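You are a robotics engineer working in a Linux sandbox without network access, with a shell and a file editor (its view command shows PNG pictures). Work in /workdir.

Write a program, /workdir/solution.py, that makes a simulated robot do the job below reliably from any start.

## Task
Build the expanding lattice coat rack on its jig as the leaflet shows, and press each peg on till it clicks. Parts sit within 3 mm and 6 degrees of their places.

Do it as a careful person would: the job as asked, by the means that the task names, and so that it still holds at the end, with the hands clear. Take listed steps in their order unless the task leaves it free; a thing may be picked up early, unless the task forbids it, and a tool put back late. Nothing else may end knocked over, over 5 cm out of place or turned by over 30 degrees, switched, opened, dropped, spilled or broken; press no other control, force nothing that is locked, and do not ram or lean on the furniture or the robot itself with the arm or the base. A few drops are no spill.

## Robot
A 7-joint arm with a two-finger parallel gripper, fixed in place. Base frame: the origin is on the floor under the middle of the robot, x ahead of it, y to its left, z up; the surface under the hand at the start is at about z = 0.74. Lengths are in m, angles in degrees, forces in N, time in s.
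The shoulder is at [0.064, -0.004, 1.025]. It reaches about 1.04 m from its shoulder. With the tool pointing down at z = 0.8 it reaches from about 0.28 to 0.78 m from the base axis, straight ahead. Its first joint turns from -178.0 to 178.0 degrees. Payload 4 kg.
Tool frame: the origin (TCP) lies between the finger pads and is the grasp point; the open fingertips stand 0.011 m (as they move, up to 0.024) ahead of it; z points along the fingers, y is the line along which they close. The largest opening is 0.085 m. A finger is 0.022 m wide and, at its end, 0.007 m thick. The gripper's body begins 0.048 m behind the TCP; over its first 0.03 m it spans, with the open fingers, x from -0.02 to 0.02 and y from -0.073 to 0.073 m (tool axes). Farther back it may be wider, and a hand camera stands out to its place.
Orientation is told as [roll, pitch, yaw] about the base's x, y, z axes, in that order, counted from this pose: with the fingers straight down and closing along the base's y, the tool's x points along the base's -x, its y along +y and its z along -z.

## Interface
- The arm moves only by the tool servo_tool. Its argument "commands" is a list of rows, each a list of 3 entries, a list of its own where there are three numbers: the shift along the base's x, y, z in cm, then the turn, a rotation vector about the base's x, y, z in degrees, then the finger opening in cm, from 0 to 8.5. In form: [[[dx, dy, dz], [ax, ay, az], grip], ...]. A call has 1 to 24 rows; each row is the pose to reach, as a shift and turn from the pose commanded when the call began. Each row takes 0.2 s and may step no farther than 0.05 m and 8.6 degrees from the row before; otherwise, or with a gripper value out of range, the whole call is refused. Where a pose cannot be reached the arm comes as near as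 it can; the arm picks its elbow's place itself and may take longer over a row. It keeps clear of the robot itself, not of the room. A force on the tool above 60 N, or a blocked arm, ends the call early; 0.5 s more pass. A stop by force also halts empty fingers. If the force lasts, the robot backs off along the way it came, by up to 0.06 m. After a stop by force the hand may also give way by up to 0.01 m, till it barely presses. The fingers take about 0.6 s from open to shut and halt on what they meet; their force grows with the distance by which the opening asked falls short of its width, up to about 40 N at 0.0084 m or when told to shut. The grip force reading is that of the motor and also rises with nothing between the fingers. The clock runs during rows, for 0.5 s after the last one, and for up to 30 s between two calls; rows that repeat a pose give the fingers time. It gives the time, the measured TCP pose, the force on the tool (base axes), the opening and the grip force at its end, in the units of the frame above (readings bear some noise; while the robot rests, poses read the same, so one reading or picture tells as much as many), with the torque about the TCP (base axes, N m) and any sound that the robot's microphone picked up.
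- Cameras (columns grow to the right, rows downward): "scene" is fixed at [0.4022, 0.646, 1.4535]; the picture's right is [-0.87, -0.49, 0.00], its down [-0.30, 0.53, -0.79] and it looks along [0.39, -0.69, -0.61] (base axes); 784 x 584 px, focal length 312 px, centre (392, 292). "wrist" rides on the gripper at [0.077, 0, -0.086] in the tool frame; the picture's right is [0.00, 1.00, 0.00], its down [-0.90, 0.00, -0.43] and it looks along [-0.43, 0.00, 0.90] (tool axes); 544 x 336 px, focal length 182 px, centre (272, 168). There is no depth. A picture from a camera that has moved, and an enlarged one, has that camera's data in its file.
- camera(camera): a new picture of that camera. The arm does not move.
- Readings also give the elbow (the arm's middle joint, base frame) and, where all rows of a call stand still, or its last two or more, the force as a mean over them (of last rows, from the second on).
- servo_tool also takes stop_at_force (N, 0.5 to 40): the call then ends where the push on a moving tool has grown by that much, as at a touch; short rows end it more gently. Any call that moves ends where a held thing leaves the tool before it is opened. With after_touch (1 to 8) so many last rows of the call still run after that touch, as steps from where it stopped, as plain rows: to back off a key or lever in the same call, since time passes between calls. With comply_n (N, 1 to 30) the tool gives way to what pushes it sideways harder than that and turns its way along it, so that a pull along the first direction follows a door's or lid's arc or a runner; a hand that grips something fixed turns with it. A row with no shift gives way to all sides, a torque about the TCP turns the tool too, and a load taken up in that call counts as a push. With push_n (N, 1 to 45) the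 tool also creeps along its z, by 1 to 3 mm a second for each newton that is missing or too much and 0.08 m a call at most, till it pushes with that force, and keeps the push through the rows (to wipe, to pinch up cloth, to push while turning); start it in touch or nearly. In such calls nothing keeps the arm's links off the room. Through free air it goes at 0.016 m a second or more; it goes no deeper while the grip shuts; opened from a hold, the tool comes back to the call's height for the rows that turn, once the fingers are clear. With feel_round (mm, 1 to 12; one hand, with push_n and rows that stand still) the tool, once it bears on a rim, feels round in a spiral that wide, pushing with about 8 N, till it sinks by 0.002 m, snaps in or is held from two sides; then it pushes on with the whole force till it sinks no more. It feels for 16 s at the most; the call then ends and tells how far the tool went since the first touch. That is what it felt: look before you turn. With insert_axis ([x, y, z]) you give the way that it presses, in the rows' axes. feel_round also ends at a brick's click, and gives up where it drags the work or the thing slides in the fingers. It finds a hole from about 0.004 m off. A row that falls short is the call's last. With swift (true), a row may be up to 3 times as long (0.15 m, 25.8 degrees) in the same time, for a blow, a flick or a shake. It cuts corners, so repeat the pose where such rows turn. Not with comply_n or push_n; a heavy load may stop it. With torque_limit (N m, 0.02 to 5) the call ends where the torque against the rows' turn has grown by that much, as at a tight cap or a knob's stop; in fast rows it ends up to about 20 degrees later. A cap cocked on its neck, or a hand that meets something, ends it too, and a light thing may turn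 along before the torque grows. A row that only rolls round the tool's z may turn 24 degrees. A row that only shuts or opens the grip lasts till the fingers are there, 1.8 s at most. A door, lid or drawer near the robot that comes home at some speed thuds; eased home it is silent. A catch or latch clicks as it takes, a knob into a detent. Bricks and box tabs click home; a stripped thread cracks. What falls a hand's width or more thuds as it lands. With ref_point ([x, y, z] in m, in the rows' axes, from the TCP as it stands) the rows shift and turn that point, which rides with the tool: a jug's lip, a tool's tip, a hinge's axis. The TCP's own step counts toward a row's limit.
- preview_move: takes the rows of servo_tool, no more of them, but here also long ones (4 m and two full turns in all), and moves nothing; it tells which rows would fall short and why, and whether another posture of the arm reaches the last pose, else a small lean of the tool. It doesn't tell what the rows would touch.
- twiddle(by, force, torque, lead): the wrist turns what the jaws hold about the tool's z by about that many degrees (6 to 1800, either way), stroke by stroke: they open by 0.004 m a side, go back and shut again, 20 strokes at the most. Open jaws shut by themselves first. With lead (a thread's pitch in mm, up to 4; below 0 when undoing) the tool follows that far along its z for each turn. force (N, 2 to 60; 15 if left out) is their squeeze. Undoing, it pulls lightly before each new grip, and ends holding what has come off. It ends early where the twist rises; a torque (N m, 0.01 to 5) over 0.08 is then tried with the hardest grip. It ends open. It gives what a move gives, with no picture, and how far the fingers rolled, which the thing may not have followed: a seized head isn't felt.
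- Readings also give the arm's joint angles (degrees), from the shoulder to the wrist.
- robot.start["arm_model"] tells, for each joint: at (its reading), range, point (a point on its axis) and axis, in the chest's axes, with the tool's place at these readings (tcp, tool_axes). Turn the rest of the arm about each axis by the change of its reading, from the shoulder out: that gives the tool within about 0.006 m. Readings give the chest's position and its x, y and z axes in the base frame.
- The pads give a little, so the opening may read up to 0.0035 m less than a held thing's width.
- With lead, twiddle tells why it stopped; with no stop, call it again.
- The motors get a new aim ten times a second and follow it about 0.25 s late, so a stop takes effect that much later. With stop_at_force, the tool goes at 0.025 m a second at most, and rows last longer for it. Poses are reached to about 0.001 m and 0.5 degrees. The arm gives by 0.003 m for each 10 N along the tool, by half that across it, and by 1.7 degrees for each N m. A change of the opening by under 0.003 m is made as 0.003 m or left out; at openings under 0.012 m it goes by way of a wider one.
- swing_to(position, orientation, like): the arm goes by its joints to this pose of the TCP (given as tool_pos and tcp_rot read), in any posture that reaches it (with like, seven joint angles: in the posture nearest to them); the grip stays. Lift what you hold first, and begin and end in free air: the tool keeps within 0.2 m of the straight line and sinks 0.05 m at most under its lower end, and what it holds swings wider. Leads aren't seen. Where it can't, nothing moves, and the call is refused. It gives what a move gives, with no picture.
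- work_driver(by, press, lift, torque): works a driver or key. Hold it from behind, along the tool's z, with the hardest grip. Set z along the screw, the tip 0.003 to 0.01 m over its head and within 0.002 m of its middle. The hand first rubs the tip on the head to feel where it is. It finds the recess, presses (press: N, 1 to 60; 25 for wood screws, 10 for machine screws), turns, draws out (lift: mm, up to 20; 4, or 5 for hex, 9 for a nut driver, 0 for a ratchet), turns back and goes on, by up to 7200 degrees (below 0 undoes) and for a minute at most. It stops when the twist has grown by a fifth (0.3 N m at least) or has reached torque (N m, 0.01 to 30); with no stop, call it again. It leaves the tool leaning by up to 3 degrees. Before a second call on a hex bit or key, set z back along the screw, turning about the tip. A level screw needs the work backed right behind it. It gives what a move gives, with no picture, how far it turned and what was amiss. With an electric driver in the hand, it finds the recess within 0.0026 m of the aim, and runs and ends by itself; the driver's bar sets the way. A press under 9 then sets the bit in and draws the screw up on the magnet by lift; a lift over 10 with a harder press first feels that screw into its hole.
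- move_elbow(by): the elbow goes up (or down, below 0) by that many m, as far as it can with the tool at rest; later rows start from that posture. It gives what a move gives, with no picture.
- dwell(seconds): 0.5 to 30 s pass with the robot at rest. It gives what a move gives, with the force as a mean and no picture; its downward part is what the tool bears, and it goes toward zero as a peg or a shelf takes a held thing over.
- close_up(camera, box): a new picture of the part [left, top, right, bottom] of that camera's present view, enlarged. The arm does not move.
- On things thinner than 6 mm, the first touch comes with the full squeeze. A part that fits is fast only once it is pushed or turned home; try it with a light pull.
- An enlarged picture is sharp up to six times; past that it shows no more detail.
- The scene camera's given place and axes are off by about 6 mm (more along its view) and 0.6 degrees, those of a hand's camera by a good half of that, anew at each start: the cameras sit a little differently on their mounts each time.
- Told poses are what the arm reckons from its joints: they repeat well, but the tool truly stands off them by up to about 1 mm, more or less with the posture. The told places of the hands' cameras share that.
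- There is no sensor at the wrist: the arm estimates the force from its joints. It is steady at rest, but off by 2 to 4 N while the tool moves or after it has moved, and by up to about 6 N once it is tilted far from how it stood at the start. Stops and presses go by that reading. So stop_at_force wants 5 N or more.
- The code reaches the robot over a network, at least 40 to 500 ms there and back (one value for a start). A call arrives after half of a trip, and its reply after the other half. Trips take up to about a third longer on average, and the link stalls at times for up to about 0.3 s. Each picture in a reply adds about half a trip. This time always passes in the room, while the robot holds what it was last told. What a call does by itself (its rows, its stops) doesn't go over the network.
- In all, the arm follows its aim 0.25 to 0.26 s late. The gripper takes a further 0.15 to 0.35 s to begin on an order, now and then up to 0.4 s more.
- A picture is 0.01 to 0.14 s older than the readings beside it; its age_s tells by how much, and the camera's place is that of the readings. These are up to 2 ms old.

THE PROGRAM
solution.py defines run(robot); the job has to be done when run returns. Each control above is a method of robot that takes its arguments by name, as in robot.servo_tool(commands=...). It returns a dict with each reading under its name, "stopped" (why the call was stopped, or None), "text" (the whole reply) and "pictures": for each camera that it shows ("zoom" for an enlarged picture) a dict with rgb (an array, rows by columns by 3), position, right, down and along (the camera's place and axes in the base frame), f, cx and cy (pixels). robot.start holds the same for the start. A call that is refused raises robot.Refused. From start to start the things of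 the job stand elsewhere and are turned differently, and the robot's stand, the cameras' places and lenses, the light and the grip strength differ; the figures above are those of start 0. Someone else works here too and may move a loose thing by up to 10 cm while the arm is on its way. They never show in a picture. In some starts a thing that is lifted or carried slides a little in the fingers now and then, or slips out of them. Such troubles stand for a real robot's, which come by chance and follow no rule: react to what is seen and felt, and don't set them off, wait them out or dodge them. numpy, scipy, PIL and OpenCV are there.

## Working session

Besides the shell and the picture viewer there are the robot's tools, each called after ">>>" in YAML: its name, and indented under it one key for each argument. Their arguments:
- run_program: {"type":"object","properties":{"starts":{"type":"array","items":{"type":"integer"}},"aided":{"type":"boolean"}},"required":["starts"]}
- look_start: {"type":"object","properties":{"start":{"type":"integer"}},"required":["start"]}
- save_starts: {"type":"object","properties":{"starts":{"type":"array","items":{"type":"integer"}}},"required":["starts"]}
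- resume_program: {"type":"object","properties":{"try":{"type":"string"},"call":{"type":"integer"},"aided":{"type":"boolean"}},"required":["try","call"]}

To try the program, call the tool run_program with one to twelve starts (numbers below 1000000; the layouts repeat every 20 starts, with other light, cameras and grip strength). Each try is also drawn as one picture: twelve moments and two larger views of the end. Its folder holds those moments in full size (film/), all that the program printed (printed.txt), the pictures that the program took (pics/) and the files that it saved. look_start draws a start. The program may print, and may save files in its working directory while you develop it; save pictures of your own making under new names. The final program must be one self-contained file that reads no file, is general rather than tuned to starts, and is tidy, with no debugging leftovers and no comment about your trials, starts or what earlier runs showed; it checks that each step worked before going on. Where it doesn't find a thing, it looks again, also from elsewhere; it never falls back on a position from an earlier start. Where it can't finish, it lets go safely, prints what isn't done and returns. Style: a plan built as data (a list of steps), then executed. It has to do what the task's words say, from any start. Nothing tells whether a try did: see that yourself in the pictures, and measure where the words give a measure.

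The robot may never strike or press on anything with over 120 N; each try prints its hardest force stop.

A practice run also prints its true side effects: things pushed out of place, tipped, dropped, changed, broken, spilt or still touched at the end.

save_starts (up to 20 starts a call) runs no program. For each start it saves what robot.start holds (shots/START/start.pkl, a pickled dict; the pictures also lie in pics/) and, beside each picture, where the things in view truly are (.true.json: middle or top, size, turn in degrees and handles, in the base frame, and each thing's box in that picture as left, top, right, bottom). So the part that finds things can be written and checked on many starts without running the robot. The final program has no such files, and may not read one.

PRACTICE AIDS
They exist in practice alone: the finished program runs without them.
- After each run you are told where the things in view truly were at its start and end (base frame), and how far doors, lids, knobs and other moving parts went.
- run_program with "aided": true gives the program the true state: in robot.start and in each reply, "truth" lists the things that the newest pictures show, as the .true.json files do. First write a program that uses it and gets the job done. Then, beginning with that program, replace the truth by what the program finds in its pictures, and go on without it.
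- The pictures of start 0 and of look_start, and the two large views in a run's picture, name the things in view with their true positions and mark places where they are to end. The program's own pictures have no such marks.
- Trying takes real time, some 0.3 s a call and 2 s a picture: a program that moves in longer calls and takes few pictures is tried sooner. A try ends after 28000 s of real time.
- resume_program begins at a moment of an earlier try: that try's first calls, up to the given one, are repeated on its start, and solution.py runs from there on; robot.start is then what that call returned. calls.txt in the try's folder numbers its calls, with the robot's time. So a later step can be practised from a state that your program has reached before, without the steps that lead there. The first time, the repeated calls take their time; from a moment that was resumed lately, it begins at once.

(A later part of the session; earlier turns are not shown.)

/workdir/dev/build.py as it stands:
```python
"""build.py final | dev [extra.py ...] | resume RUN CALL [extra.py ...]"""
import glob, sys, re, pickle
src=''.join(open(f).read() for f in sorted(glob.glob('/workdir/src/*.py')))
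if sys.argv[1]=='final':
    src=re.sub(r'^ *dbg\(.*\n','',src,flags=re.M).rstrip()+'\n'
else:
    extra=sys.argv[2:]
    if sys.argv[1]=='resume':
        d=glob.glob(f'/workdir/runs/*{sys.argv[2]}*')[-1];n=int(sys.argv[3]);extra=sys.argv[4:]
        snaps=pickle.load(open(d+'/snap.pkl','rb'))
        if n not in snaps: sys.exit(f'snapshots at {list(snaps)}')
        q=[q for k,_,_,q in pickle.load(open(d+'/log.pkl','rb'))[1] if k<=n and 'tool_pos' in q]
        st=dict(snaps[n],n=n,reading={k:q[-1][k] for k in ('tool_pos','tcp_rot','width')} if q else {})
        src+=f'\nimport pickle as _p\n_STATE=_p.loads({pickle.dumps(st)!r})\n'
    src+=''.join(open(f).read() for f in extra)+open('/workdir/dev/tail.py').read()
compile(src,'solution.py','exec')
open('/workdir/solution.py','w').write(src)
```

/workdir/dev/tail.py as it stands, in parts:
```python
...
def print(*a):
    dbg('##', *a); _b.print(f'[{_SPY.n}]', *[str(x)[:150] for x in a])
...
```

```bash
cd /workdir && cat src/30_vision.py src/40_finding.py
```

```text
# ---------------------------------------------------------------- pictures and edge fitting

def sample(image, pixels, method=cv2.INTER_LINEAR):
    """The image's values at a two-dimensional array of pixel positions."""
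    grid = (pixels - 0.5).astype(np.float32)
    return cv2.remap(image, grid[..., 0], grid[..., 1], method, borderMode=cv2.BORDER_REPLICATE)


def edge_field(rgb, blur):
    """For each pixel, the doubled angle of the edge's normal as a vector; long where the edge is clear."""
    tones = np.log(np.maximum(rgb, 0) + 25)
    gx, gy = (cv2.Sobel(tones, -1, k, 1 - k) / 8 for k in (1, 0))
    xx, xy, yy = (cv2.GaussianBlur((a * b).sum(2), (0, 0), blur) for a, b in ((gx, gx), (gx, gy), (gy, gy)))
    return np.dstack([xx - yy, 2 * xy]) / (xx + yy + 0.04 ** 2)[..., None]


def doubled(normals):
    x, y = normals[..., 0], normals[..., 1]
    return np.stack([x * x - y * y, 2 * x * y], -1)


JIG_TINT = np.array([1.086, 1.0, 0.789])


def materials(rgb):
    """Masks of what each colour could be."""
    tones = np.log(rgb + 6)
    red, yellow = tones[..., 0] - tones[..., 1], tones[..., 1] - tones[..., 2]
    return {"table": red < -0.15,
            "slat": (red > 0.2) & (yellow < 0.45) & (yellow > 0.17),
            "wood": (red > 0) & (red < 0.22) & (yellow > 0.33),
            "peg": (red > 0.07) & (yellow < 0.34) & (tones[..., 1] < 4.75),
            "pin": yellow > 0.58,
            "paper": (np.abs(red) < 0.08) & (np.abs(yellow - 0.06) < 0.09) & (tones[..., 1] > 4.6)}


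def camera_pose(picture):
    axes = np.stack([picture[name] for name in ("right", "down", "along")], 1)
    return frame(picture["position"], Rotation.from_matrix(axes).as_matrix())


class View:
    """A picture of the wrist camera; fix is how the camera truly sits against its told place."""

    def __init__(self, picture, fix, gains, hand, opening):
        self.rgb = cv2.GaussianBlur(np.float32(picture["rgb"] * gains), (0, 0), 0.7)
        self.told, self.hand = camera_pose(picture), hand
        self.f, self.middle = picture["f"], np.array([picture["cx"], picture["cy"]])
        self.extent = np.array(self.rgb.shape[1::-1])
        self.opening = opening
        self.fields = {}
        self.place(fix)

    def place(self, fix):
        self.pose = self.told @ fix
        self.eye, self.axes = self.pose[:3, 3], self.pose[:3, :3]

    def depth(self, points):
        return np.maximum((points - self.eye) @ self.axes[:, 2], 1e-3)

    def project(self, points):
        across = (points - self.eye) @ self.axes[:, :2]
        return self.middle + self.f * across / self.depth(points)[..., None]

    def at_level(self, pixels, z):
        """Where the pixels' rays meet the level z."""
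        rays = (pixels - self.middle) / self.f @ self.axes[:, :2].T + self.axes[:, 2]
        return self.eye + rays * ((z - self.eye[2]) / np.minimum(rays[..., 2:], -0.05))

    def frames(self, points, margin=3):
        pixels = self.project(points)
        return ((pixels > margin) & (pixels < self.extent - margin)).all(-1)

    def sees(self, points):
        """Which points lie in the picture and not behind the hand."""
        local, eye = carry(inverse(self.hand), points), carry(inverse(self.hand), self.eye)
        rays = eye - local
        rays[np.abs(rays) < 1e-9] = 1e-9
        free = self.frames(points)
        for low, high in hand_boxes(self.opening - 2.5 * MM):
            a, b = (low - local) / rays, (high - local) / rays
            free &= np.maximum(np.minimum(a, b).max(-1), 0) >= np.maximum(a, b).min(-1)
        return free

    def edge_pixels(self, points, tangents):
        """The edge points' pixels, and the edges' normals in the picture."""
        pixels = self.project(points)
        along = unit(self.project(points + 1e-4 * tangents) - pixels)
        return pixels, along[..., ::-1] * [1, -1]

    def seek_edges(self, pixels, normals, reach):
        """The distance along each normal to the nearest clear edge, and that edge's contrast."""
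        steps = np.arange(-reach - 1.5, reach + 1.51, 0.5)
        line = pixels[:, None] + steps[:, None] * normals[:, None]
        aside = (normals[:, ::-1] * [1, -1])[:, None]
        profile = sum(sample(self.rgb, line + k * aside, cv2.INTER_CUBIC) for k in (-1, 0, 1)) / 3
        change = profile[:, 3:] - profile[:, :-3]
        slope = span(change)
        contrast = span(change / ((profile[:, 3:] + profile[:, :-3]) / 2 + 25))[:, 1:-1]
        before, here, after = slope[:, :-2], slope[:, 1:-1], slope[:, 2:]
        places = steps[1:-4] + 0.75
        merit = (np.sqrt(contrast) * np.exp(-0.5 * (places / reach) ** 2)
                 * ((here >= before) & (here > after)))
        best = np.arange(len(pixels)), merit.argmax(1)
        bend = np.minimum(before[best] - 2 * here[best] + after[best], -1e-6)
        offsets = places[best[1]] + 0.25 * np.clip((before[best] - after[best]) / bend, -1, 1)
        return offsets, contrast[best] * (merit[best] > 0)

    def edge_agreement(self, points, tangents, blur):
        """From -1 to 1: how far the picture has edges at these points that run as the tangents do."""
        if blur not in self.fields:
            self.fields[blur] = edge_field(self.rgb, blur * self.f / self.depth(points).mean())
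        pixels, normals = self.edge_pixels(points, tangents)
        cell = np.clip(pixels.astype(int), 0, self.extent - 1)
        return (self.fields[blur][cell[..., 1], cell[..., 0]] * doubled(normals)).sum(-1)


Fit = namedtuple("Fit", "pose support")
CLEAR_EDGE = 0.06


def visible(view, points, others):
    """Which points a view shows past the hand and past some parts."""
    seen = view.sees(points)
    for other in others:
        back = inverse(other.pose)
        seen &= unhidden(other.shape, carry(back, points), carry(back, view.eye), 70 * MM)
    return seen


def visible_outline(view, shape, pose, others=(), floor=-np.inf, **spacing):
    """The edge points of a shape, and their directions, that a view shows (base frame)."""
    points, tangents = shape.outline(carry(inverse(pose), view.eye), **spacing)
    points, tangents = carry(pose, points), tangents @ pose[:3, :3].T
    seen = visible(view, points, others) & (points[:, 2] > floor)
    return points[seen], tangents[seen]


def tinted(view, part, others=()):
    """The share of a part that has its material's colour in a view."""
    points = carry(part.pose, part.shape.skin() * [0.7, 0.7, 1])
    points = points[visible(view, points, others)]
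    if not len(points):
        return 0.0
    return materials(sample(view.rgb, view.project(points)[None]))[part.shape.material].mean()


def looks_right(views, part, support, others):
    """Whether a fitted outline has its part's colour. Standing parts glint; for a pin a full outline will do."""
    share = max(tinted(view, part, others) for view in views)
    if upright(part):
        return share > 0.3 or (part.shape is PIN and support > 0.88)
    return share > 0.72


def fit(views, shape, guess, slack, reach=2 * MM, others=(), floor=-np.inf):
    """Draws a shape onto the edges in the views.

    slack tells how far it may stray from the guess along and about its own axes (mm, degrees).
    The support is the share of its visible outline that lies on edges in the end.
    """
    stiffness = 1 / (np.array(slack) * np.repeat([MM, DEG], 3)) ** 2
    pose, support = guess, 0.0
    for distance in np.geomspace(reach, 0.4 * MM, 6):
        rows, offsets, clear, grains = [], [], [], []
        for view in views:
            points, tangents = visible_outline(view, shape, pose, others, floor)
            if len(points) < 6:
                continue
            pixels, normals = view.edge_pixels(points, tangents)
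            scale = view.f / view.depth(points).mean()
            offset, contrast = view.seek_edges(pixels, normals, max(2.0, np.ceil(distance * scale)))
            own = carry(inverse(pose), points)
            moves = [view.project(carry(nudged(pose, step), own)) - pixels for step in 1e-5 * np.eye(6)]
            grain = max(0.8, 0.15 * MM * scale)
            rows.append(np.stack([(move * normals).sum(1) for move in moves], 1) / 1e-5 / grain)
            offsets.append(offset / grain)
            clear.append(contrast > CLEAR_EDGE)
            grains.append(np.full(len(points), max(0.5, 0.4 * distance * scale / grain)))
        if not rows:
            return Fit(guess, 0.0)
        rows, offsets, clear, grains = map(np.concatenate, (rows, offsets, clear, grains))
        strayed = np.r_[pose[:3, 3] - guess[:3, 3], turn_between(guess, pose)].reshape(2, 3)
        strayed = (strayed @ pose[:3, :3]).ravel()
        step = np.zeros(6)
        for _ in range(6):
            weighted = rows.T * clear / (1 + ((offsets - rows @ step) / grains) ** 2)
            step = np.linalg.solve(weighted @ rows + np.diag(stiffness),
                                   weighted @ offsets - stiffness * strayed)
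        pose = nudged(pose, step)
        support = np.mean(clear & (np.abs(offsets - rows @ step) < 0.7 + 0.8 * len(views)))
    return Fit(pose, support)


def rate(views, shape, poses, blur, others=(), floor=-np.inf):
    """A rough measure of how well each of some similar poses of a shape suits the views."""
    total, count = np.zeros(len(poses)), np.full(len(poses), 10.0)
    usual = poses[len(poses) // 2]
    onto = poses @ inverse(usual)
    turned = onto[:, :3, :3].transpose(0, 2, 1)
    for view in views:
        points, tangents = visible_outline(view, shape, usual, others, floor, gap=shape.grain)
        if len(points):
            total += view.edge_agreement(points @ turned + onto[:, None, :3, 3], tangents @ turned, blur).sum(1)
            count += len(points)
    return total / count


def around(pose, pivot, *ranges):
    """A grid of poses about one; each range (limit, step) is in mm or degrees of the pivot's axes."""
    axes = [np.arange(-limit, limit + step / 2, step) for limit, step in (r or (0, 1) for r in ranges)]
    axes += [np.zeros(1)] * (6 - len(axes))
    steps = np.stack(np.meshgrid(*axes, indexing="ij"), -1).reshape(-1, 6)
    moves = np.tile(np.eye(4), (len(steps), 1, 1))
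    moves[:, :3, :3] = Rotation.from_rotvec(steps[:, 3:] * DEG).as_matrix()
    moves[:, :3, 3] = steps[:, :3] * MM
    return pivot @ moves @ inverse(pivot) @ pose


class Plan:
    """A view redrawn from straight above, as if all lay at the level z."""

    def __init__(self, view, z, cell=1 * MM, limit=0.45):
        corners = view.at_level(view.extent * np.array([[0, 0], [0, 1], [1, 0], [1, 1]]), z)[:, :2]
        self.low = np.maximum(corners.min(0), view.eye[:2] - limit)
        high = np.minimum(corners.max(0), view.eye[:2] + limit)
        self.cell, self.z = cell, z
        self.points = self.spot(np.moveaxis(np.indices(((high - self.low) / cell).astype(int)), 0, -1))
        self.rgb = sample(view.rgb, view.project(self.points))
        coarse = view.sees(self.points[::4, ::4]).astype(np.uint8)
        coarse = cv2.erode(coarse, np.ones((3, 3)))
        self.valid = np.kron(coarse, np.ones((4, 4), bool))[:self.rgb.shape[0], :self.rgb.shape[1]] > 0
        self.view = view

    def spot(self, index):
        """The place of a (row, column)."""
        flat = self.low + np.asarray(index) * self.cell
        return np.concatenate([flat, np.full_like(flat[..., :1], self.z)], -1)

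    def disc(self, outer, inner=-1.0):
        """A filter that averages over a disc or a ring."""
        half = int(outer / self.cell)
        radius = np.hypot(*np.mgrid[-half:half + 1, -half:half + 1]) * self.cell
        mask = ((radius <= outer) & (radius > inner)).astype(np.float32)
        return mask / mask.sum()

    def peaks(self, score, least, apart, most=40):
        """The rows and columns of the score's highest local peaks."""
        size = 2 * int(apart / self.cell) + 1
        tops = np.argwhere((score >= cv2.dilate(score, np.ones((size, size)))) & (score > least) & self.valid)
        return tops[np.argsort(-score[tuple(tops.T)])[:most]]

    def covered(self, parts, margin):
        """A mask of the cells that these parts hide from the view."""
        mask = np.zeros(self.valid.shape, np.uint8)
        for part in parts:
            shadow = self.view.at_level(self.view.project(carry(part.pose, part.shape.skin())), self.z)
            cells = np.round((shadow[:, :2] - self.low) / self.cell).astype(np.int32)
            cv2.fillConvexPoly(mask, cv2.convexHull(cells[:, ::-1].copy()), 1)
        return cv2.dilate(mask, (self.disc(margin) > 0).astype(np.uint8)) > 0


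# ---------------------------------------------------------------- finding the jig

def find_jig(view, z):
    """The jig's rough pose: seven dark spots in the lattice's pattern. None if they aren't seen."""
    plan = Plan(view, z)
    light = np.log(plan.rgb[..., 1] + 6)
    darker = cv2.filter2D(light, -1, plan.disc(16 * MM, 11 * MM)) - cv2.filter2D(light, -1, plan.disc(7 * MM))
    spots = plan.spot(plan.peaks(darker, 0.25, 15 * MM, most=120))
    if len(spots) < len(SOCKETS):
        return None
    tree, pattern = cKDTree(spots), np.array(list(SOCKETS.values()))
    best, least = None, 3 * MM
    for a, b in combinations(spots, 2):
        scale = span(b - a) / (4 * STEP)
        if abs(scale - 1) < 0.06:
            yaw = (heading(b - a) % np.pi) - np.pi / 2
            pose = frame((a + b) / 2, spin(yaw * EZ))
            miss = tree.query(carry(pose, pattern * scale))[0].max()
            if miss < least:
                best, least = frame(view.eye + (pose[:3, 3] - view.eye) / scale, pose[:3, :3]), miss
    return best


def calibrate(views, jig, fix):
    """Finds the jig's pose and the camera's true seat together, from the sockets in many views."""
    rim, tangents = SOCKET.outline(None)
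    for reach in (5, 3, 2):
        sightings = []
        for view in views:
            view.place(fix)
            for centre in SOCKETS.values():
                points = carry(jig, centre + rim)
                if not view.sees(points).all():
                    continue
                found = fit([view], SOCKET, jig @ frame(centre), (5, 5, 0.01, 0.01, 0.01, 0.01), reach * MM)
                if found.support > 0.8:
                    pixels, normals = view.edge_pixels(carry(found.pose, rim), tangents @ jig[:3, :3].T)
                    offsets, _ = view.seek_edges(pixels, normals, 2)
                    sightings.append((view, centre + rim, pixels + normals * offsets[:, None], normals))
        if len(sightings) < 2 * len(views):
            return None

        def misses(x, sightings=sightings, jig=jig, fix=fix):
            seat, pose = nudged(fix, x[:6]), nudged(jig, x[6:])
            errors = [seat[:3, 3] / (8 * MM), turn_between(np.eye(4), seat) / DEG]
            for view, points, pixels, normals in sightings:
                view.place(seat)
                errors.append(((view.project(carry(pose, points)) - pixels) * normals).sum(1))
            return np.concatenate(errors)

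        solved = least_squares(misses, np.zeros(12), loss="soft_l1", f_scale=0.3, x_scale=1e-3)
        fix, jig = nudged(fix, solved.x[:6]), nudged(jig, solved.x[6:])
    return (jig, fix) if np.median(np.abs(solved.fun)) < 0.5 else None


def find_leaflet(view, jig):
    """Points all over the leaflet that stands behind the jig: paper inside its rim, none outside. Or None."""
    paper = cv2.blur(np.float32(materials(view.rgb)["paper"]), (2, 2))
    half, slope = LEAFLET_WIDTH / 2, spin(LEAFLET_LEAN * EY)

    def rim(inset):
        foot = [(0, y, inset) for y in np.linspace(-half, half, 21)[1:-1]]
        sides = [(0, side * (half - inset), z) for side in (1, -1) for z in np.linspace(0.01, 0.12, 8)]
        return np.array(foot + sides) @ slope.T

    pose = jig @ frame((2 * JIG_HALF[0], 0, -JIG_THICKNESS))
    for inset, ranges in ((12 * MM, ((120, 6), (150, 10), (30, 2))), (5 * MM, ((8, 2), (12, 2), (2, 0.5)))):
        poses = around(pose, pose, *ranges[:2], None, None, None, ranges[2])
        scores = np.zeros(len(poses))
        for chunk in np.array_split(np.arange(len(poses)), 10):
            inside, outside = (rim(way) @ poses[chunk, :3, :3].transpose(0, 2, 1) + poses[chunk, None, :3, 3]
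                               for way in (inset, -inset))
            scores[chunk] = (sample(paper, view.project(inside)) - sample(paper, view.project(outside))).mean(1)
        pose = poses[scores.argmax()]
    dbg('leaflet', show(pose), scores.max())
    if scores.max() < 0.5:
        return None
    face = np.mgrid[0:0:1j, -half:half:45j, 0:LEAFLET_SLANT:31j].reshape(3, -1).T @ slope.T
    return carry(pose, np.vstack([face] + [face[np.abs(face[:, 1]) > 0.9 * half] * [1, 1, low] for low in (0.3, 0.6)]))


def find_side(view, z, side):
    """The y at which the table ends on the left (side 1) or on the right (side -1), or as far as it is seen."""
    plan = Plan(view, z, cell=2 * MM)
    table = (materials(plan.rgb)["table"] & plan.valid).astype(np.uint8)
    table = cv2.morphologyEx(table, cv2.MORPH_OPEN, np.ones((5, 5))) > 0
    outmost = np.where(table, side * plan.points[..., 1], -np.inf).max(1)
    return side * np.percentile(outmost[table.any(1)], 60) if table.any() else view.eye[1]


# ---------------------------------------------------------------- finding the parts

def stencil(shape, pose, cell):
    """Filters for a shape's edges, its inside and the spots just past its ends, seen from above."""
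    half = int((shape.half.max() + 12 * MM) / cell)
    points, tangents = shape.outline(carry(inverse(pose), EZ), 1 * MM)
    cells = np.round(carry(pose, points)[:, :2] / cell).astype(int) + half
    edges = np.zeros((2 * half + 1, 2 * half + 1, 2), np.float32)
    np.add.at(edges, tuple(cells.T), doubled(unit((tangents @ pose[:3, :3].T)[:, :2]) * [1, -1]) / len(points))
    grid = np.moveaxis(np.indices(edges.shape[:2]) - half, 0, -1) * cell
    grid = np.dstack([grid, np.zeros(grid.shape[:2])])
    inside = shape.holds(carry(inverse(pose), grid))
    tip = (shape.half.max() + 8 * MM) * length_of(Part(shape, pose))
    past = (span(grid - tip) < 3.5 * MM) | (span(grid + tip) < 3.5 * MM)
    return edges, inside / inside.sum(), 2 * past / max(past.sum(), 1)


def spot_parts(view, shape, standing, level, known=()):
    """Where a view seems to show parts of a shape that stand or lie on about that level, the likeliest first."""
    is_slat = isinstance(shape, Slat)
    if standing:
        height = {PIN: 4.9 * MM, PEG: 51 * MM}[shape]
        families = [[frame(-height * EZ)]]
    else:
        height = 8 * MM
        yaws, pitches = (np.arange(-90, 90, 2.5), (0,)) if is_slat else (range(0, 360, 10), (0, 30, -30))
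        families = [[laid(shape, np.zeros(3), yaw * DEG, pitch * DEG) for yaw in yaws] for pitch in pitches]
    plan = Plan(view, level + height, cell=1.5 * MM if is_slat else 0.8 * MM)
    fresh = (plan.valid & ~plan.covered(known, 1.5 * MM)).astype(np.float32)
    field = edge_field(plan.rgb, 1.2) * fresh[..., None]
    tint = materials(plan.rgb)[shape.material] * fresh

    def through(image, kernel):
        return cv2.filter2D(image, -1, kernel, borderType=cv2.BORDER_CONSTANT)

    def likeness(pose):
        edges, inside, past = stencil(shape, pose, plan.cell)
        agreement = through(field[..., 0], edges[..., 0]) + through(field[..., 1], edges[..., 1])
        share = through(tint, inside)
        if is_slat:
            share -= 0.8 * through(tint + ~plan.valid, past)
        return np.maximum(agreement, 0) * np.maximum(share, 0.3 * standing) ** (0.5 if standing or is_slat else 1)

    sightings = []
    for poses in families:
        scores = [likeness(pose) for pose in poses]
        best, which = np.max(scores, 0), np.argmax(scores, 0)
        sightings += [(best[tuple(top)], Part(shape, shifted(poses[which[tuple(top)]], plan.spot(top))))
                      for top in plan.peaks(best, 0.12, 12 * MM)]
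    return [part for _, part in sorted(sightings, key=lambda pair: -pair[0])[:16]]


def attitudes(part):
    """Lists of the pitches and rolls that a part may have, the likelier lists first."""
    if isinstance(part.shape, Slat):
        return [[(0, 0), (6, 0), (-6, 0), (0, 30), (0, -30)],
                list(product((0, 6, -6, 12, -12, 20, -20, 28, -28), (0, 25, -25, 50, -50, 90)))]
    if upright(part):
        return [[(90, 0)]]
    return [[(0, 0), (-8, 0)], [(pitch, 0) for pitch in range(-60, 70, 12)]]


def pin_down(views, part, depth, others=()):
    """The exact pose of a part that the last view shows about there, give or take depth along its ray."""
    shape, middle = part.shape, middle_of(part)
    yaw = 0.0 if upright(part) else heading(length_of(part))
    ray = unit(views[-1].eye - middle)
    aside = unit(np.cross(ray, compass(yaw)))
    pivot = frame(middle, np.stack([np.cross(aside, ray), aside, ray], 1))
    is_slat = isinstance(shape, Slat)
    turn = None if upright(part) else (1.5, 1.5) if is_slat else (6, 6)
    slack = (3, 3, 3, 10, 5, 2) if is_slat else (3, 3, 3, 0.1, 0.1, 0.01) if upright(part) else (3, 3, 3, 5, 5, 0.01)
    best = Fit(part.pose, 0.0)
    for tier in attitudes(part):
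        rated = []
        for pitch, roll in tier:
            poses = around(laid(shape, middle, yaw, pitch * DEG, roll * DEG), pivot,
                           (4.5, 1.5), (3, 1), (depth / MM, 2), None, None, turn)
            scores = rate(views, shape, poses, 0.6 * MM, others)
            rated.append((scores.max(), poses[scores.argmax()]))
        for _, pose in sorted(rated, key=lambda pair: -pair[0])[:4]:
            found = fit(views, shape, pose, slack, others=others)
            found = fit(views, shape, found.pose, slack, 1 * MM, others)
            best = max(best, found, key=lambda one: one.support)
        if best.support > 0.85:
            break
    return unrolled(views, shape, best, others) if is_slat else best


def unrolled(views, slat, found, others):
    """A slight roll can hardly be seen, and a level slat has none: gives a fit without it if that does as well."""
    roll = np.arctan2(found.pose[2, 1], found.pose[2, 2])
    if abs(roll) > 12 * DEG or abs(found.pose[2, 0]) > np.sin(2.5 * DEG):
        return found
    flat = fit(views, slat, nudged(found.pose, np.r_[0, 0, 0, -roll, 0, 0]), (3, 3, 3, 0.05, 5, 2), others=others)
    return flat if flat.support > found.support - 0.05 else found


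def recognise(views, part, level, others):
    """The part as it truly stands or lies near where it is thought to be, or None if the views don't show it."""
    shape, middle = part.shape, middle_of(part)

    def guesses():
        yield part
        for standing in sorted(shape.MAY_STAND, key=lambda standing: standing != upright(part)):
            sightings = spot_parts(views[-1], shape, standing, part.pose[2, 3] if upright(part) else level, others)
            yield from [one for one in sightings if span((middle_of(one) - middle)[:2]) < 35 * MM][:4]

    best, least = None, 0.72
    for guess in guesses():
        found = pin_down(views, guess, 24 * MM, others)
        seen = Part(shape, found.pose)
        dbg('  located', shape.name, show(found.pose), 0, found.support, tinted(views[-1], seen, others))
        if found.support > least and looks_right(views, seen, found.support, others):
            best, least = seen, found.support
        if least > 0.86:
            break
    return best
```

```bash
cd /workdir && cat > dev/unused.py <<'E'
import ast,re,collections
s=open('/workdir/solution.py').read();t=ast.parse(s)
names=set()
for n in ast.walk(t):
    if isinstance(n,(ast.FunctionDef,ast.ClassDef)): names.add(n.name)
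    elif isinstance(n,ast.Name) and isinstance(n.ctx,ast.Store): names.add(n.id)
    elif isinstance(n,ast.Attribute) and isinstance(n.ctx,ast.Store): names.add(n.attr)
    elif isinstance(n,ast.alias): names.add(n.asname or n.name)
loads=collections.Counter([n.id for n in ast.walk(t) if isinstance(n,ast.Name) and isinstance(n.ctx,ast.Load)]+[n.attr for n in ast.walk(t) if isinstance(n,ast.Attribute) and isinstance(n.ctx,ast.Load)])
print('never read:',sorted(n for n in names if not loads[n]))
for f in ast.walk(t):
    if isinstance(f,ast.FunctionDef):
        st={n.id for n in ast.walk(f) if isinstance(n,ast.Name) and isinstance(n.ctx,ast.Store)}|{a.arg for a in f.args.args}
        ld={n.id for n in ast.walk(f) if isinstance(n,ast.Name) and isinstance(n.ctx,ast.Load)}
        u=st-ld-{'_','self'}
        if u: print(f.name,u)
E
python dev/unused.py; python dev/build.py dev; rm -rf /tmp/src_023; cp -r src /tmp/src_023; df -h /workdir | tail -1
```

```text
never read: ['_', '__init__', 'run']
outline {'gap', 'eye'}
/dev/vda        252G  5.0G   77G   7% /
```

>>> run_program:
  starts: [102,105,109,116,117,118,104,110,113,119]

```text
start 102: the program ran to its end; ended at 809 s after 572 calls; force stops 0; side effects: none; picture: runs/023_start102/film.png
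truly, at the start (base frame, m): pivot pin middle [0.596, 0.237, 0.766], turned -90.0 degrees; pivot pin middle [0.642, 0.237, 0.766], turned -90.0 degrees; pivot pin middle [0.688, 0.237, 0.766], turned -90.0 degrees; pivot pin middle [0.734, 0.237, 0.766], turned -90.0 degrees; pivot pin middle [0.619, 0.193, 0.766], turned -90.0 degrees; pivot pin middle [0.665, 0.193, 0.766], turned -90.0 degrees; pivot pin middle [0.711, 0.193, 0.766], turned -90.0 degrees; short slat middle [0.826, -0.443, 0.753], turned 8.0 degrees; long slat middle [0.684, -0.319, 0.755], turned 2.0 degrees; short slat middle [0.611, -0.456, 0.75], turned 4.0 degrees; short slat middle [0.765, -0.385, 0.755], turned 6.0 degrees; long slat middle [0.653, -0.226, 0.755], turned -1.0 degrees; short slat middle [0.594, -0.381, 0.755], turned 10.0 degrees; coat peg middle [0.596, 0.347, 0.775], turned 0.0 degrees; coat peg middle [0.642, 0.347, 0.775], turned 0.0 degrees; coat peg middle [0.688, 0.347, 0.775], turned 0.0 degrees
truly, at the end (base frame, m): short slat middle [0.615, 0.077, 0.77], turned -135.0 degrees; long slat middle [0.65, -0.025, 0.77], turned 45.0 degrees; short slat middle [0.684, -0.126, 0.77], turned -135.0 degrees; short slat middle [0.616, -0.126, 0.76], turned -45.0 degrees; long slat middle [0.65, -0.025, 0.76], turned -45.0 degrees; short slat middle [0.684, 0.077, 0.76], turned -45.0 degrees; coat peg middle [0.582, 0.043, 0.804], turned 0.0 degrees; coat peg middle [0.649, -0.025, 0.804], turned 112.0 degrees; coat peg middle [0.717, 0.043, 0.804], turned 0.0 degrees; coat peg middle [0.649, 0.111, 0.804], turned -1.0 degrees; coat peg middle [0.718, -0.093, 0.805], turned 18.0 degrees; coat peg middle [0.65, -0.161, 0.804], turned 0.0 degrees; coat peg middle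 [0.582, -0.093, 0.804], turned 0.0 degrees
[239] Trying to fit the short slat at near left - left: the short slat isn't where it was.
[411] Trying to fit the peg at middle: the arm stopped: stopped in row 8: the held thing left the tool; the commanded pose is now the measured one.
[572] The rack is built and every peg has clicked.

start 105: the program ran to its end; ended at 671 s after 497 calls; force stops 0; side effects: none; picture: runs/023_start105/film.png
truly, at the start (base frame, m): pivot pin middle [0.596, 0.237, 0.766], turned -90.0 degrees; pivot pin middle [0.642, 0.236, 0.766], turned -86.0 degrees; pivot pin middle [0.688, 0.237, 0.766], turned -90.0 degrees; pivot pin middle [0.734, 0.237, 0.766], turned -90.0 degrees; pivot pin middle [0.619, 0.193, 0.766], turned -90.0 degrees; pivot pin middle [0.664, 0.192, 0.766], turned -81.0 degrees; pivot pin middle [0.711, 0.193, 0.766], turned -90.0 degrees; short slat middle [0.727, -0.477, 0.745], turned -13.0 degrees; long slat middle [0.691, -0.315, 0.755], turned 0.0 degrees; short slat middle [0.581, -0.457, 0.745], turned 0.0 degrees; short slat middle [0.776, -0.392, 0.755], turned -3.0 degrees; long slat middle [0.68, -0.234, 0.755], turned 6.0 degrees; short slat middle [0.47, -0.305, 0.745], turned -6.0 degrees; coat peg middle [0.596, 0.347, 0.775], turned 0.0 degrees; coat peg middle [0.642, 0.347, 0.775], turned 0.0 degrees; coat peg middle [0.688, 0.347, 0.775], turned 0.0 degrees
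truly, at the end (base frame, m): short slat middle [0.615, 0.077, 0.77], turned 45.0 degrees; long slat middle [0.65, -0.025, 0.77], turned 45.0 degrees; short slat middle [0.683, -0.127, 0.77], turned 45.0 degrees; short slat middle [0.616, -0.127, 0.76], turned -45.0 degrees; long slat middle [0.65, -0.025, 0.76], turned -45.0 degrees; short slat middle [0.684, 0.077, 0.76], turned -45.0 degrees; coat peg middle [0.581, 0.043, 0.804], turned 0.0 degrees; coat peg middle [0.649, -0.025, 0.804], turned 0.0 degrees; coat peg middle [0.717, 0.043, 0.804], turned -1.0 degrees; coat peg middle [0.649, 0.111, 0.804], turned -1.0 degrees; coat peg middle [0.717, -0.093, 0.804], turned 0.0 degrees; coat peg middle [0.649, -0.161, 0.804], turned 0.0 degrees; coat peg middle [0.581, -0.093, 0.804], turned 0.0 degrees; leaflet middle [0.883, 0.044, 0.873], turned -82.0 degrees
[247] Trying to fit the short slat at near left - left: the fingers met something beside the short slat.
[497] The rack is built and every peg has clicked.

start 109: the program ran to its end; ended at 686 s after 516 calls; force stops 0; side effects: none; picture: runs/023_start109/film.png
truly, at the start (base frame, m): pivot pin middle [0.596, 0.237, 0.766], turned -90.0 degrees; pivot pin middle [0.642, 0.237, 0.766], turned -90.0 degrees; pivot pin middle [0.688, 0.237, 0.766], turned -90.0 degrees; pivot pin middle [0.734, 0.237, 0.766], turned -90.0 degrees; pivot pin middle [0.619, 0.193, 0.766], turned -90.0 degrees; pivot pin middle [0.665, 0.193, 0.766], turned -90.0 degrees; pivot pin middle [0.711, 0.192, 0.766], turned -93.0 degrees; short slat middle [0.747, -0.451, 0.753], turned -13.0 degrees; long slat middle [0.687, -0.292, 0.755], turned -2.0 degrees; short slat middle [0.522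, -0.438, 0.75], turned -20.0 degrees; short slat middle [0.825, -0.38, 0.753], turned 6.0 degrees; long slat middle [0.685, -0.25, 0.755], turned 0.0 degrees; short slat middle [0.591, -0.342, 0.755], turned 8.0 degrees; coat peg middle [0.596, 0.347, 0.775], turned 0.0 degrees; coat peg middle [0.642, 0.347, 0.775], turned 0.0 degrees; coat peg middle [0.688, 0.347, 0.775], turned 0.0 degrees
truly, at the end (base frame, m): short slat middle [0.683, -0.127, 0.77], turned -135.0 degrees; long slat middle [0.649, -0.025, 0.77], turned 45.0 degrees; short slat middle [0.615, 0.077, 0.77], turned -135.0 degrees; short slat middle [0.615, -0.127, 0.76], turned -45.0 degrees; long slat middle [0.65, -0.025, 0.76], turned -45.0 degrees; short slat middle [0.684, 0.077, 0.76], turned -45.0 degrees; coat peg middle [0.582, 0.043, 0.804], turned 0.0 degrees; coat peg middle [0.649, -0.024, 0.804], turned -2.0 degrees; coat peg middle [0.717, 0.043, 0.804], turned 0.0 degrees; coat peg middle [0.649, 0.111, 0.804], turned -1.0 degrees; coat peg middle [0.717, -0.092, 0.804], turned 14.0 degrees; coat peg middle [0.65, -0.161, 0.804], turned 0.0 degrees; coat peg middle [0.581, -0.093, 0.805], turned 0.0 degrees
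[516] The rack is built and every peg has clicked.

start 116: the program ran to its end; ended at 691 s after 512 calls; force stops 0; side effects: none; picture: runs/023_start116/film.png
truly, at the start (base frame, m): pivot pin middle [0.596, 0.237, 0.766], turned -90.0 degrees; pivot pin middle [0.642, 0.237, 0.766], turned -90.0 degrees; pivot pin middle [0.688, 0.237, 0.766], turned -90.0 degrees; pivot pin middle [0.734, 0.237, 0.766], turned -90.0 degrees; pivot pin middle [0.619, 0.193, 0.766], turned -90.0 degrees; pivot pin middle [0.665, 0.193, 0.766], turned -90.0 degrees; pivot pin middle [0.711, 0.193, 0.766], turned -90.0 degrees; short slat middle [0.788, -0.455, 0.75], turned 4.0 degrees; long slat middle [0.686, -0.309, 0.755], turned -2.0 degrees; short slat middle [0.539, -0.431, 0.752], turned 10.0 degrees; short slat middle [0.901, -0.273, 0.745], turned 5.0 degrees; long slat middle [0.685, -0.25, 0.755], turned 0.0 degrees; short slat middle [0.623, -0.371, 0.755], turned -3.0 degrees; coat peg middle [0.596, 0.347, 0.775], turned 0.0 degrees; coat peg middle [0.642, 0.347, 0.775], turned 0.0 degrees; coat peg middle [0.688, 0.347, 0.775], turned 0.0 degrees
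truly, at the end (base frame, m): short slat middle [0.684, -0.127, 0.77], turned 45.0 degrees; long slat middle [0.649, -0.025, 0.77], turned 45.0 degrees; short slat middle [0.616, 0.077, 0.77], turned 45.0 degrees; short slat middle [0.616, -0.127, 0.76], turned -45.0 degrees; long slat middle [0.65, -0.025, 0.76], turned -45.0 degrees; short slat middle [0.684, 0.077, 0.76], turned -45.0 degrees; coat peg middle [0.581, 0.043, 0.804], turned 0.0 degrees; coat peg middle [0.649, -0.025, 0.805], turned 0.0 degrees; coat peg middle [0.717, 0.043, 0.804], turned 0.0 degrees; coat peg middle [0.65, 0.111, 0.804], turned 0.0 degrees; coat peg middle [0.718, -0.093, 0.804], turned 0.0 degrees; coat peg middle [0.65, -0.161, 0.804], turned 0.0 degrees; coat peg middle [0.581, -0.093, 0.805], turned 0.0 degrees
[202] Trying to fit the short slat at near right - right: the short slat isn't where it was.
[512] The rack is built and every peg has clicked.

start 117: the program ran to its end; ended at 621 s after 481 calls; force stops 0; side effects: none; picture: runs/023_start117/film.png
truly, at the start (base frame, m): pivot pin middle [0.596, 0.237, 0.766], turned -90.0 degrees; pivot pin middle [0.642, 0.237, 0.766], turned -90.0 degrees; pivot pin middle [0.688, 0.237, 0.766], turned -90.0 degrees; pivot pin middle [0.733, 0.238, 0.766], turned -84.0 degrees; pivot pin middle [0.619, 0.193, 0.766], turned -78.0 degrees; pivot pin middle [0.665, 0.193, 0.766], turned -90.0 degrees; pivot pin middle [0.711, 0.193, 0.766], turned -90.0 degrees; short slat middle [0.833, -0.439, 0.752], turned -2.0 degrees; long slat middle [0.688, -0.296, 0.755], turned 3.0 degrees; short slat middle [0.599, -0.412, 0.755], turned 2.0 degrees; short slat middle [0.782, -0.399, 0.755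], turned 0.0 degrees; long slat middle [0.68, -0.246, 0.755], turned 0.0 degrees; short slat middle [0.611, -0.354, 0.755], turned -13.0 degrees; coat peg middle [0.596, 0.347, 0.775], turned 0.0 degrees; coat peg middle [0.642, 0.347, 0.775], turned 0.0 degrees; coat peg middle [0.688, 0.347, 0.775], turned 0.0 degrees
truly, at the end (base frame, m): short slat middle [0.684, -0.126, 0.77], turned 45.0 degrees; long slat middle [0.65, -0.025, 0.77], turned 45.0 degrees; short slat middle [0.615, -0.127, 0.76], turned -45.0 degrees; short slat middle [0.616, 0.078, 0.77], turned 45.0 degrees; long slat middle [0.65, -0.025, 0.76], turned -45.0 degrees; short slat middle [0.683, 0.077, 0.76], turned -45.0 degrees; coat peg middle [0.582, 0.043, 0.804], turned 0.0 degrees; coat peg middle [0.649, -0.025, 0.804], turned 0.0 degrees; coat peg middle [0.717, 0.043, 0.804], turned -1.0 degrees; coat peg middle [0.65, 0.111, 0.803], turned 0.0 degrees; coat peg middle [0.717, -0.092, 0.804], turned 0.0 degrees; coat peg middle [0.649, -0.16, 0.804], turned 0.0 degrees; coat peg middle [0.581, -0.093, 0.804], turned 11.0 degrees
[481] The rack is built and every peg has clicked.

start 118: the program ran to its end; ended at 904 s after 525 calls; force stops 0; side effects: none; picture: runs/023_start118/film.png
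truly, at the start (base frame, m): pivot pin middle [0.596, 0.237, 0.766], turned -90.0 degrees; pivot pin middle [0.642, 0.237, 0.766], turned -90.0 degrees; pivot pin middle [0.688, 0.237, 0.766], turned -90.0 degrees; pivot pin middle [0.734, 0.237, 0.766], turned -90.0 degrees; pivot pin middle [0.619, 0.193, 0.766], turned -90.0 degrees; pivot pin middle [0.665, 0.193, 0.766], turned -90.0 degrees; pivot pin middle [0.711, 0.193, 0.766], turned -90.0 degrees; short slat middle [0.896, -0.295, 0.745], turned 8.0 degrees; long slat middle [0.686, -0.305, 0.755], turned 3.0 degrees; short slat middle [0.473, -0.295, 0.745], turned 22.0 degrees; short slat middle [0.782, -0.366, 0.755], turned 13.0 degrees; long slat middle [0.68, -0.244, 0.755], turned 1.0 degrees; short slat middle [0.546, -0.379, 0.753], turned -2.0 degrees; coat peg middle [0.596, 0.347, 0.775], turned 0.0 degrees; coat peg middle [0.642, 0.347, 0.775], turned 0.0 degrees; coat peg middle [0.688, 0.347, 0.775], turned 0.0 degrees
truly, at the end (base frame, m): short slat middle [0.683, -0.127, 0.77], turned -135.0 degrees; long slat middle [0.65, -0.025, 0.77], turned 45.0 degrees; short slat middle [0.684, 0.077, 0.76], turned -45.0 degrees; short slat middle [0.616, -0.127, 0.76], turned -45.0 degrees; long slat middle [0.65, -0.025, 0.76], turned -45.0 degrees; short slat middle [0.615, 0.077, 0.77], turned 45.0 degrees; coat peg middle [0.582, 0.043, 0.804], turned 0.0 degrees; coat peg middle [0.649, -0.025, 0.804], turned -1.0 degrees; coat peg middle [0.718, 0.043, 0.804], turned 1.0 degrees; coat peg middle [0.649, 0.111, 0.804], turned 0.0 degrees; coat peg middle [0.717, -0.093, 0.804], turned 0.0 degrees; coat peg middle [0.65, -0.161, 0.804], turned 0.0 degrees; coat peg middle [0.582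, -0.093, 0.804], turned 0.0 degrees
[211] Trying to fit the short slat at near right - right: the short slat has moved.
[280] Trying to fit the short slat at right - far right: the short slat isn't where it was.
[525] The rack is built and every peg has clicked.

start 104: the program ran to its end; ended at 647 s after 493 calls; force stops 0; side effects: none; picture: runs/023_start104/film.png
truly, at the start (base frame, m): pivot pin middle [0.596, 0.237, 0.766], turned -90.0 degrees; pivot pin middle [0.642, 0.237, 0.766], turned -90.0 degrees; pivot pin middle [0.688, 0.237, 0.766], turned -90.0 degrees; pivot pin middle [0.734, 0.237, 0.766], turned -90.0 degrees; pivot pin middle [0.619, 0.193, 0.766], turned -90.0 degrees; pivot pin middle [0.665, 0.193, 0.766], turned -90.0 degrees; pivot pin middle [0.711, 0.193, 0.766], turned -90.0 degrees; short slat middle [0.785, -0.451, 0.753], turned 16.0 degrees; long slat middle [0.685, -0.306, 0.755], turned 0.0 degrees; short slat middle [0.549, -0.438, 0.753], turned 0.0 degrees; short slat middle [0.747, -0.365, 0.755], turned -3.0 degrees; long slat middle [0.685, -0.25, 0.755], turned 0.0 degrees; short slat middle [0.476, -0.283, 0.745], turned -34.0 degrees; coat peg middle [0.596, 0.347, 0.775], turned 0.0 degrees; coat peg middle [0.642, 0.347, 0.775], turned 0.0 degrees; coat peg middle [0.688, 0.347, 0.775], turned 0.0 degrees
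truly, at the end (base frame, m): short slat middle [0.684, -0.126, 0.77], turned 45.0 degrees; long slat middle [0.65, -0.025, 0.77], turned 45.0 degrees; short slat middle [0.615, 0.076, 0.77], turned 45.0 degrees; short slat middle [0.616, -0.127, 0.76], turned -45.0 degrees; long slat middle [0.65, -0.025, 0.76], turned -45.0 degrees; short slat middle [0.683, 0.077, 0.76], turned -45.0 degrees; coat peg middle [0.582, 0.043, 0.805], turned 0.0 degrees; coat peg middle [0.649, -0.025, 0.804], turned 0.0 degrees; coat peg middle [0.717, 0.043, 0.804], turned 0.0 degrees; coat peg middle [0.649, 0.111, 0.804], turned -1.0 degrees; coat peg middle [0.717, -0.093, 0.804], turned 0.0 degrees; coat peg middle [0.649, -0.161, 0.804], turned 0.0 degrees; coat peg middle [0.581, -0.093, 0.804], turned 0.0 degrees
[493] The rack is built and every peg has clicked.

start 110: the program ran to its end; ended at 840 s after 605 calls; force stops 0; side effects: none; picture: runs/023_start110/film.png
truly, at the start (base frame, m): pivot pin middle [0.596, 0.237, 0.766], turned -113.0 degrees; pivot pin middle [0.642, 0.237, 0.766], turned -90.0 degrees; pivot pin middle [0.688, 0.237, 0.766], turned -90.0 degrees; pivot pin middle [0.735, 0.238, 0.766], turned -90.0 degrees; pivot pin middle [0.619, 0.193, 0.766], turned -90.0 degrees; pivot pin middle [0.665, 0.193, 0.766], turned -90.0 degrees; pivot pin middle [0.711, 0.193, 0.766], turned -90.0 degrees; short slat middle [0.786, -0.433, 0.755], turned 24.0 degrees; long slat middle [0.685, -0.306, 0.755], turned 0.0 degrees; short slat middle [0.631, -0.464, 0.745], turned 20.0 degrees; short slat middle [0.825, -0.367, 0.753], turned -4.0 degrees; long slat middle [0.651, -0.244, 0.755], turned 4.0 degrees; short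 slat middle [0.584, -0.36, 0.755], turned 6.0 degrees; coat peg middle [0.596, 0.347, 0.775], turned 0.0 degrees; coat peg middle [0.642, 0.347, 0.775], turned 0.0 degrees; coat peg middle [0.688, 0.347, 0.775], turned 0.0 degrees
truly, at the end (base frame, m): short slat middle [0.615, 0.077, 0.77], turned -135.0 degrees; long slat middle [0.65, -0.025, 0.77], turned 45.0 degrees; short slat middle [0.684, -0.126, 0.77], turned 45.0 degrees; short slat middle [0.616, -0.127, 0.76], turned -45.0 degrees; long slat middle [0.65, -0.025, 0.76], turned -45.0 degrees; short slat middle [0.684, 0.077, 0.76], turned -45.0 degrees; coat peg middle [0.581, 0.043, 0.804], turned 0.0 degrees; coat peg middle [0.649, -0.025, 0.804], turned 0.0 degrees; coat peg middle [0.718, 0.043, 0.804], turned 0.0 degrees; coat peg middle [0.649, 0.111, 0.804], turned 17.0 degrees; coat peg middle [0.717, -0.092, 0.804], turned 0.0 degrees; coat peg middle [0.65, -0.161, 0.804], turned 0.0 degrees; coat peg middle [0.582, -0.092, 0.804], turned 0.0 degrees
[82] Trying to fit the pin at near right: the arm stopped: stopped in row 13: the held thing left the tool; the commanded pose is now the measured one.
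[154] Trying to fit the pin at middle: the arm stopped: stopped in row 11: the held thing left the tool; the commanded pose is now the measured one.
[605] The rack is built and every peg has clicked.

start 113: the program ran to its end; ended at 776 s after 511 calls; force stops 0; side effects: none; picture: runs/023_start113/film.png
truly, at the start (base frame, m): pivot pin middle [0.596, 0.237, 0.766], turned -90.0 degrees; pivot pin middle [0.642, 0.237, 0.766], turned -90.0 degrees; pivot pin middle [0.688, 0.237, 0.766], turned -90.0 degrees; pivot pin middle [0.734, 0.237, 0.766], turned -90.0 degrees; pivot pin middle [0.619, 0.193, 0.766], turned -90.0 degrees; pivot pin middle [0.665, 0.193, 0.766], turned -90.0 degrees; pivot pin middle [0.711, 0.194, 0.766], turned -93.0 degrees; short slat middle [0.78, -0.425, 0.755], turned 15.0 degrees; long slat middle [0.685, -0.306, 0.755], turned 0.0 degrees; short slat middle [0.531, -0.453, 0.745], turned -12.0 degrees; short slat middle [0.774, -0.351, 0.755], turned 5.0 degrees; long slat middle [0.624, -0.242, 0.755], turned 9.0 degrees; short slat middle [0.616, -0.385, 0.755], turned 5.0 degrees; coat peg middle [0.596, 0.347, 0.775], turned 0.0 degrees; coat peg middle [0.642, 0.347, 0.775], turned 0.0 degrees; coat peg middle [0.688, 0.347, 0.775], turned 0.0 degrees
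truly, at the end (base frame, m): short slat middle [0.616, 0.077, 0.77], turned 45.0 degrees; long slat middle [0.65, -0.025, 0.77], turned 45.0 degrees; short slat middle [0.683, -0.127, 0.77], turned 45.0 degrees; short slat middle [0.684, 0.077, 0.76], turned -45.0 degrees; long slat middle [0.65, -0.025, 0.76], turned -45.0 degrees; short slat middle [0.616, -0.127, 0.76], turned -45.0 degrees; coat peg middle [0.582, 0.043, 0.804], turned 0.0 degrees; coat peg middle [0.649, -0.025, 0.804], turned -1.0 degrees; coat peg middle [0.717, 0.043, 0.804], turned 0.0 degrees; coat peg middle [0.649, 0.111, 0.804], turned 0.0 degrees; coat peg middle [0.717, -0.093, 0.804], turned 0.0 degrees; coat peg middle [0.649, -0.161, 0.804], turned 0.0 degrees; coat peg middle [0.582, -0.093, 0.804], turned -11.0 degrees
[171] Trying to fit the long slat at near left - middle - far right: the arm stopped: stopped in row 8: the held thing left the tool; the commanded pose is 
[511] The rack is built and every peg has clicked.

start 119: the program ran to its end; ended at 739 s after 512 calls; force stops 0; side effects: none; picture: runs/023_start119/film.png
truly, at the start (base frame, m): pivot pin middle [0.596, 0.237, 0.766], turned -90.0 degrees; pivot pin middle [0.642, 0.237, 0.766], turned -90.0 degrees; pivot pin middle [0.688, 0.237, 0.766], turned -90.0 degrees; pivot pin middle [0.734, 0.237, 0.766], turned -90.0 degrees; pivot pin middle [0.619, 0.193, 0.766], turned -90.0 degrees; pivot pin middle [0.665, 0.193, 0.766], turned -90.0 degrees; pivot pin middle [0.711, 0.193, 0.766], turned -90.0 degrees; short slat middle [0.774, -0.428, 0.755], turned 28.0 degrees; long slat middle [0.719, -0.304, 0.755], turned 3.0 degrees; short slat middle [0.588, -0.454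, 0.75], turned 0.0 degrees; short slat middle [0.765, -0.349, 0.755], turned -1.0 degrees; long slat middle [0.624, -0.228, 0.755], turned -7.0 degrees; short slat middle [0.52, -0.343, 0.751], turned 10.0 degrees; coat peg middle [0.596, 0.347, 0.775], turned 0.0 degrees; coat peg middle [0.642, 0.347, 0.775], turned 0.0 degrees; coat peg middle [0.688, 0.347, 0.775], turned 0.0 degrees
truly, at the end (base frame, m): short slat middle [0.615, 0.077, 0.77], turned -135.0 degrees; long slat middle [0.649, -0.025, 0.77], turned 45.0 degrees; short slat middle [0.684, -0.127, 0.77], turned 45.0 degrees; short slat middle [0.616, -0.127, 0.76], turned -45.0 degrees; long slat middle [0.65, -0.025, 0.76], turned -45.0 degrees; short slat middle [0.684, 0.077, 0.76], turned -45.0 degrees; coat peg middle [0.582, 0.043, 0.804], turned -1.0 degrees; coat peg middle [0.649, -0.025, 0.804], turned 0.0 degrees; coat peg middle [0.717, 0.043, 0.804], turned 0.0 degrees; coat peg middle [0.649, 0.111, 0.804], turned 0.0 degrees; coat peg middle [0.717, -0.093, 0.804], turned 0.0 degrees; coat peg middle [0.649, -0.16, 0.804], turned -1.0 degrees; coat peg middle [0.581, -0.093, 0.804], turned 0.0 degrees
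[512] The rack is built and every peg has clicked.
```

```bash
cd /workdir
f(){ echo "== $1"; awk -F'[][ ]' -v a=$2 -v b=$3 '$2>=a && $2<=b' runs/023_start$1/dbg.txt | cut -c1-170; }; f 102 232 262; f 105 238 262; f 116 196 222
```

```text
== 102
[234 341s]   in place fit the long slat at near right - middle - far left [-0.3 -0.1 -0.2  0.1  0.1  0.1] 0.99 0.52 0.99
[234 341s] fit the short slat at near left - left 
[239 347s]   located short slat [ 788.8 -387.5  770.4    6.1   27.6    9.5] 0 0.12 0.0
[239 347s]   located short slat [ 801.3 -392.   743.7  101.1    0.7  -90.1] 0 0.68 0.0
[239 347s] ## Trying to fit the short slat at near left - left: the short slat isn't where it was.
[239 347s] fit the short slat at near left - left upset
[241 365s]   in place fit the short slat at near left - left [ 0.  -0.  -1.   0.3 -0.3 -0.2] 0.17 1.31 0.13
[242 365s]   in place fit the long slat at near right - middle - far left [-0.1 -0.1 -0.1 -0.7  0.1  0.1] 0.85 0.55 1.0
[244 369s]   spotted short slat False [ 833.6 -446.   745.3  -16.2   -6.3   11.7] 0 1.0 1.0 False
[244 369s] fit the short slat at near left - left 
[248 376s]   located short slat [ 826.9 -443.6  753.4    1.9    6.9    7.9] 0 1.0 0.97
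[248 376s]   grasp [ 817.9 -444.9  773.5  180.   -48.1    7.9] held [ -8.9   0.   20.1 180.  -55.    0. ] 32.0
[250 380s]   still [ 0.3  0.3 -0.   0.   0.  -0. ] 0.95
[253 383s]   gripped 22.0 [ 0.3 -0.1  0.4  0.4 -0.3 -0.1]
[260 395s]   as held [ 0.  -0.5 -0.8  0.  -0.4  0.1] 0.94
[260 395s]   in hand [ 0.  -0.5 -0.8  0.  -0.4  0.1] 0.94 22.0
[260 395s]   put down [450.7 -35.3 765.4 180.  -54.3  90. ] [451.3 -24.5 745.7  -0.1   0.   89.8]
== 105
[241 333s]   located short slat [ 580.  -457.3  745.2   -0.     0.2   -0.2] 0 0.98 0.98
[241 333s]   grasp [ 586.1 -457.3  765.1  180.     0.2   -0.2] held [ -6.    0.   19.7 180.    0.    0. ] 32.0
[244 338s]   still [-0.1 -0.2 -0.  -0.  -0.   0. ] 0.99
[247 341s] ## Trying to fit the short slat at near left - left: the fingers met something beside the short slat.
[247 341s] fit the short slat at near left - left upset
[249 344s]   in place fit the short slat at near left - left [-0.  -0.4 -1.4  0.5  0.6 -0.1] 0.19 2.25 0.1
[250 344s]   in place fit the long slat at near right - middle - far left [ 0.5  0.5 -0.1  5.   0.3 -0.2] 0.98 2.03 0.99
[250 344s] fit the short slat at near left - left 
[254 350s]   located short slat [ 726.3 -477.   744.9   -0.    -0.   -12.7] 0 0.98 0.98
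[254 350s]   grasp [ 712.8 -474.   767.4  180.   -20.   -12.7] held [  5.4  -0.   25.4 180.  -20.    0. ] 32.0
[256 353s]   still [ 0.1  0.1 -0.1  0.  -0.  -0. ] 1.0
[259 356s]   gripped 21.8 [ 0.7  0.2 -0.2 -0.3  0.1  0.2]
== 116
[197 276s]   in place fit the short slat at left - far left [ 0.  -0.5  0.3  0.  -0.9  0. ] 1.0 1.41 0.99
[197 276s] fit the short slat at near right - right 
[202 281s]   located short slat [ 605.9 -377.7  769.2  -40.5   31.1   -3.7] 0 0.09 0.0
[202 281s] ## Trying to fit the short slat at near right - right: the short slat isn't where it was.
[202 281s] fit the short slat at near right - right upset
[204 293s]   in place fit the short slat at near right - right [ 0.1  0.  -1.1  0.7  0.4  0.2] 0.22 1.7 0.0
[205 293s]   in place fit the short slat at left - far left [ 0.8 -0.5 -0.4  0.7  0.2  0.1] 0.98 1.24 0.99
[206 293s]   in place fit the long slat at near left - middle - far right [-0.3 -0.4  0.6  0.  -0.3  0.1] 0.84 1.22 0.99
[207 293s]   in place fit the pin at near right [-0.3 -0.7  0.7 -0.2  0.2 -0. ] 0.86 1.11 1.0
[208 293s]   in place fit the pin at right [-0.2  0.2  1.5 -0.4  0.   0. ] 0.87 1.68 1.0
[218 315s]   spotted short slat False [ 902.2 -274.6  745.7    0.     0.8    5.5] 0 0.98 0.99 False
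[218 315s] fit the short slat at near right - right 
[222 323s]   located short slat [ 901.7 -274.   745.7   -0.    -0.1    5. ] 0 1.0 0.97
[222 323s]   grasp [ 890.2 -275.   767.7  180.   -35.1    5. ] held [ -3.   -0.   24.5 180.  -35.    0. ] 32.0
```

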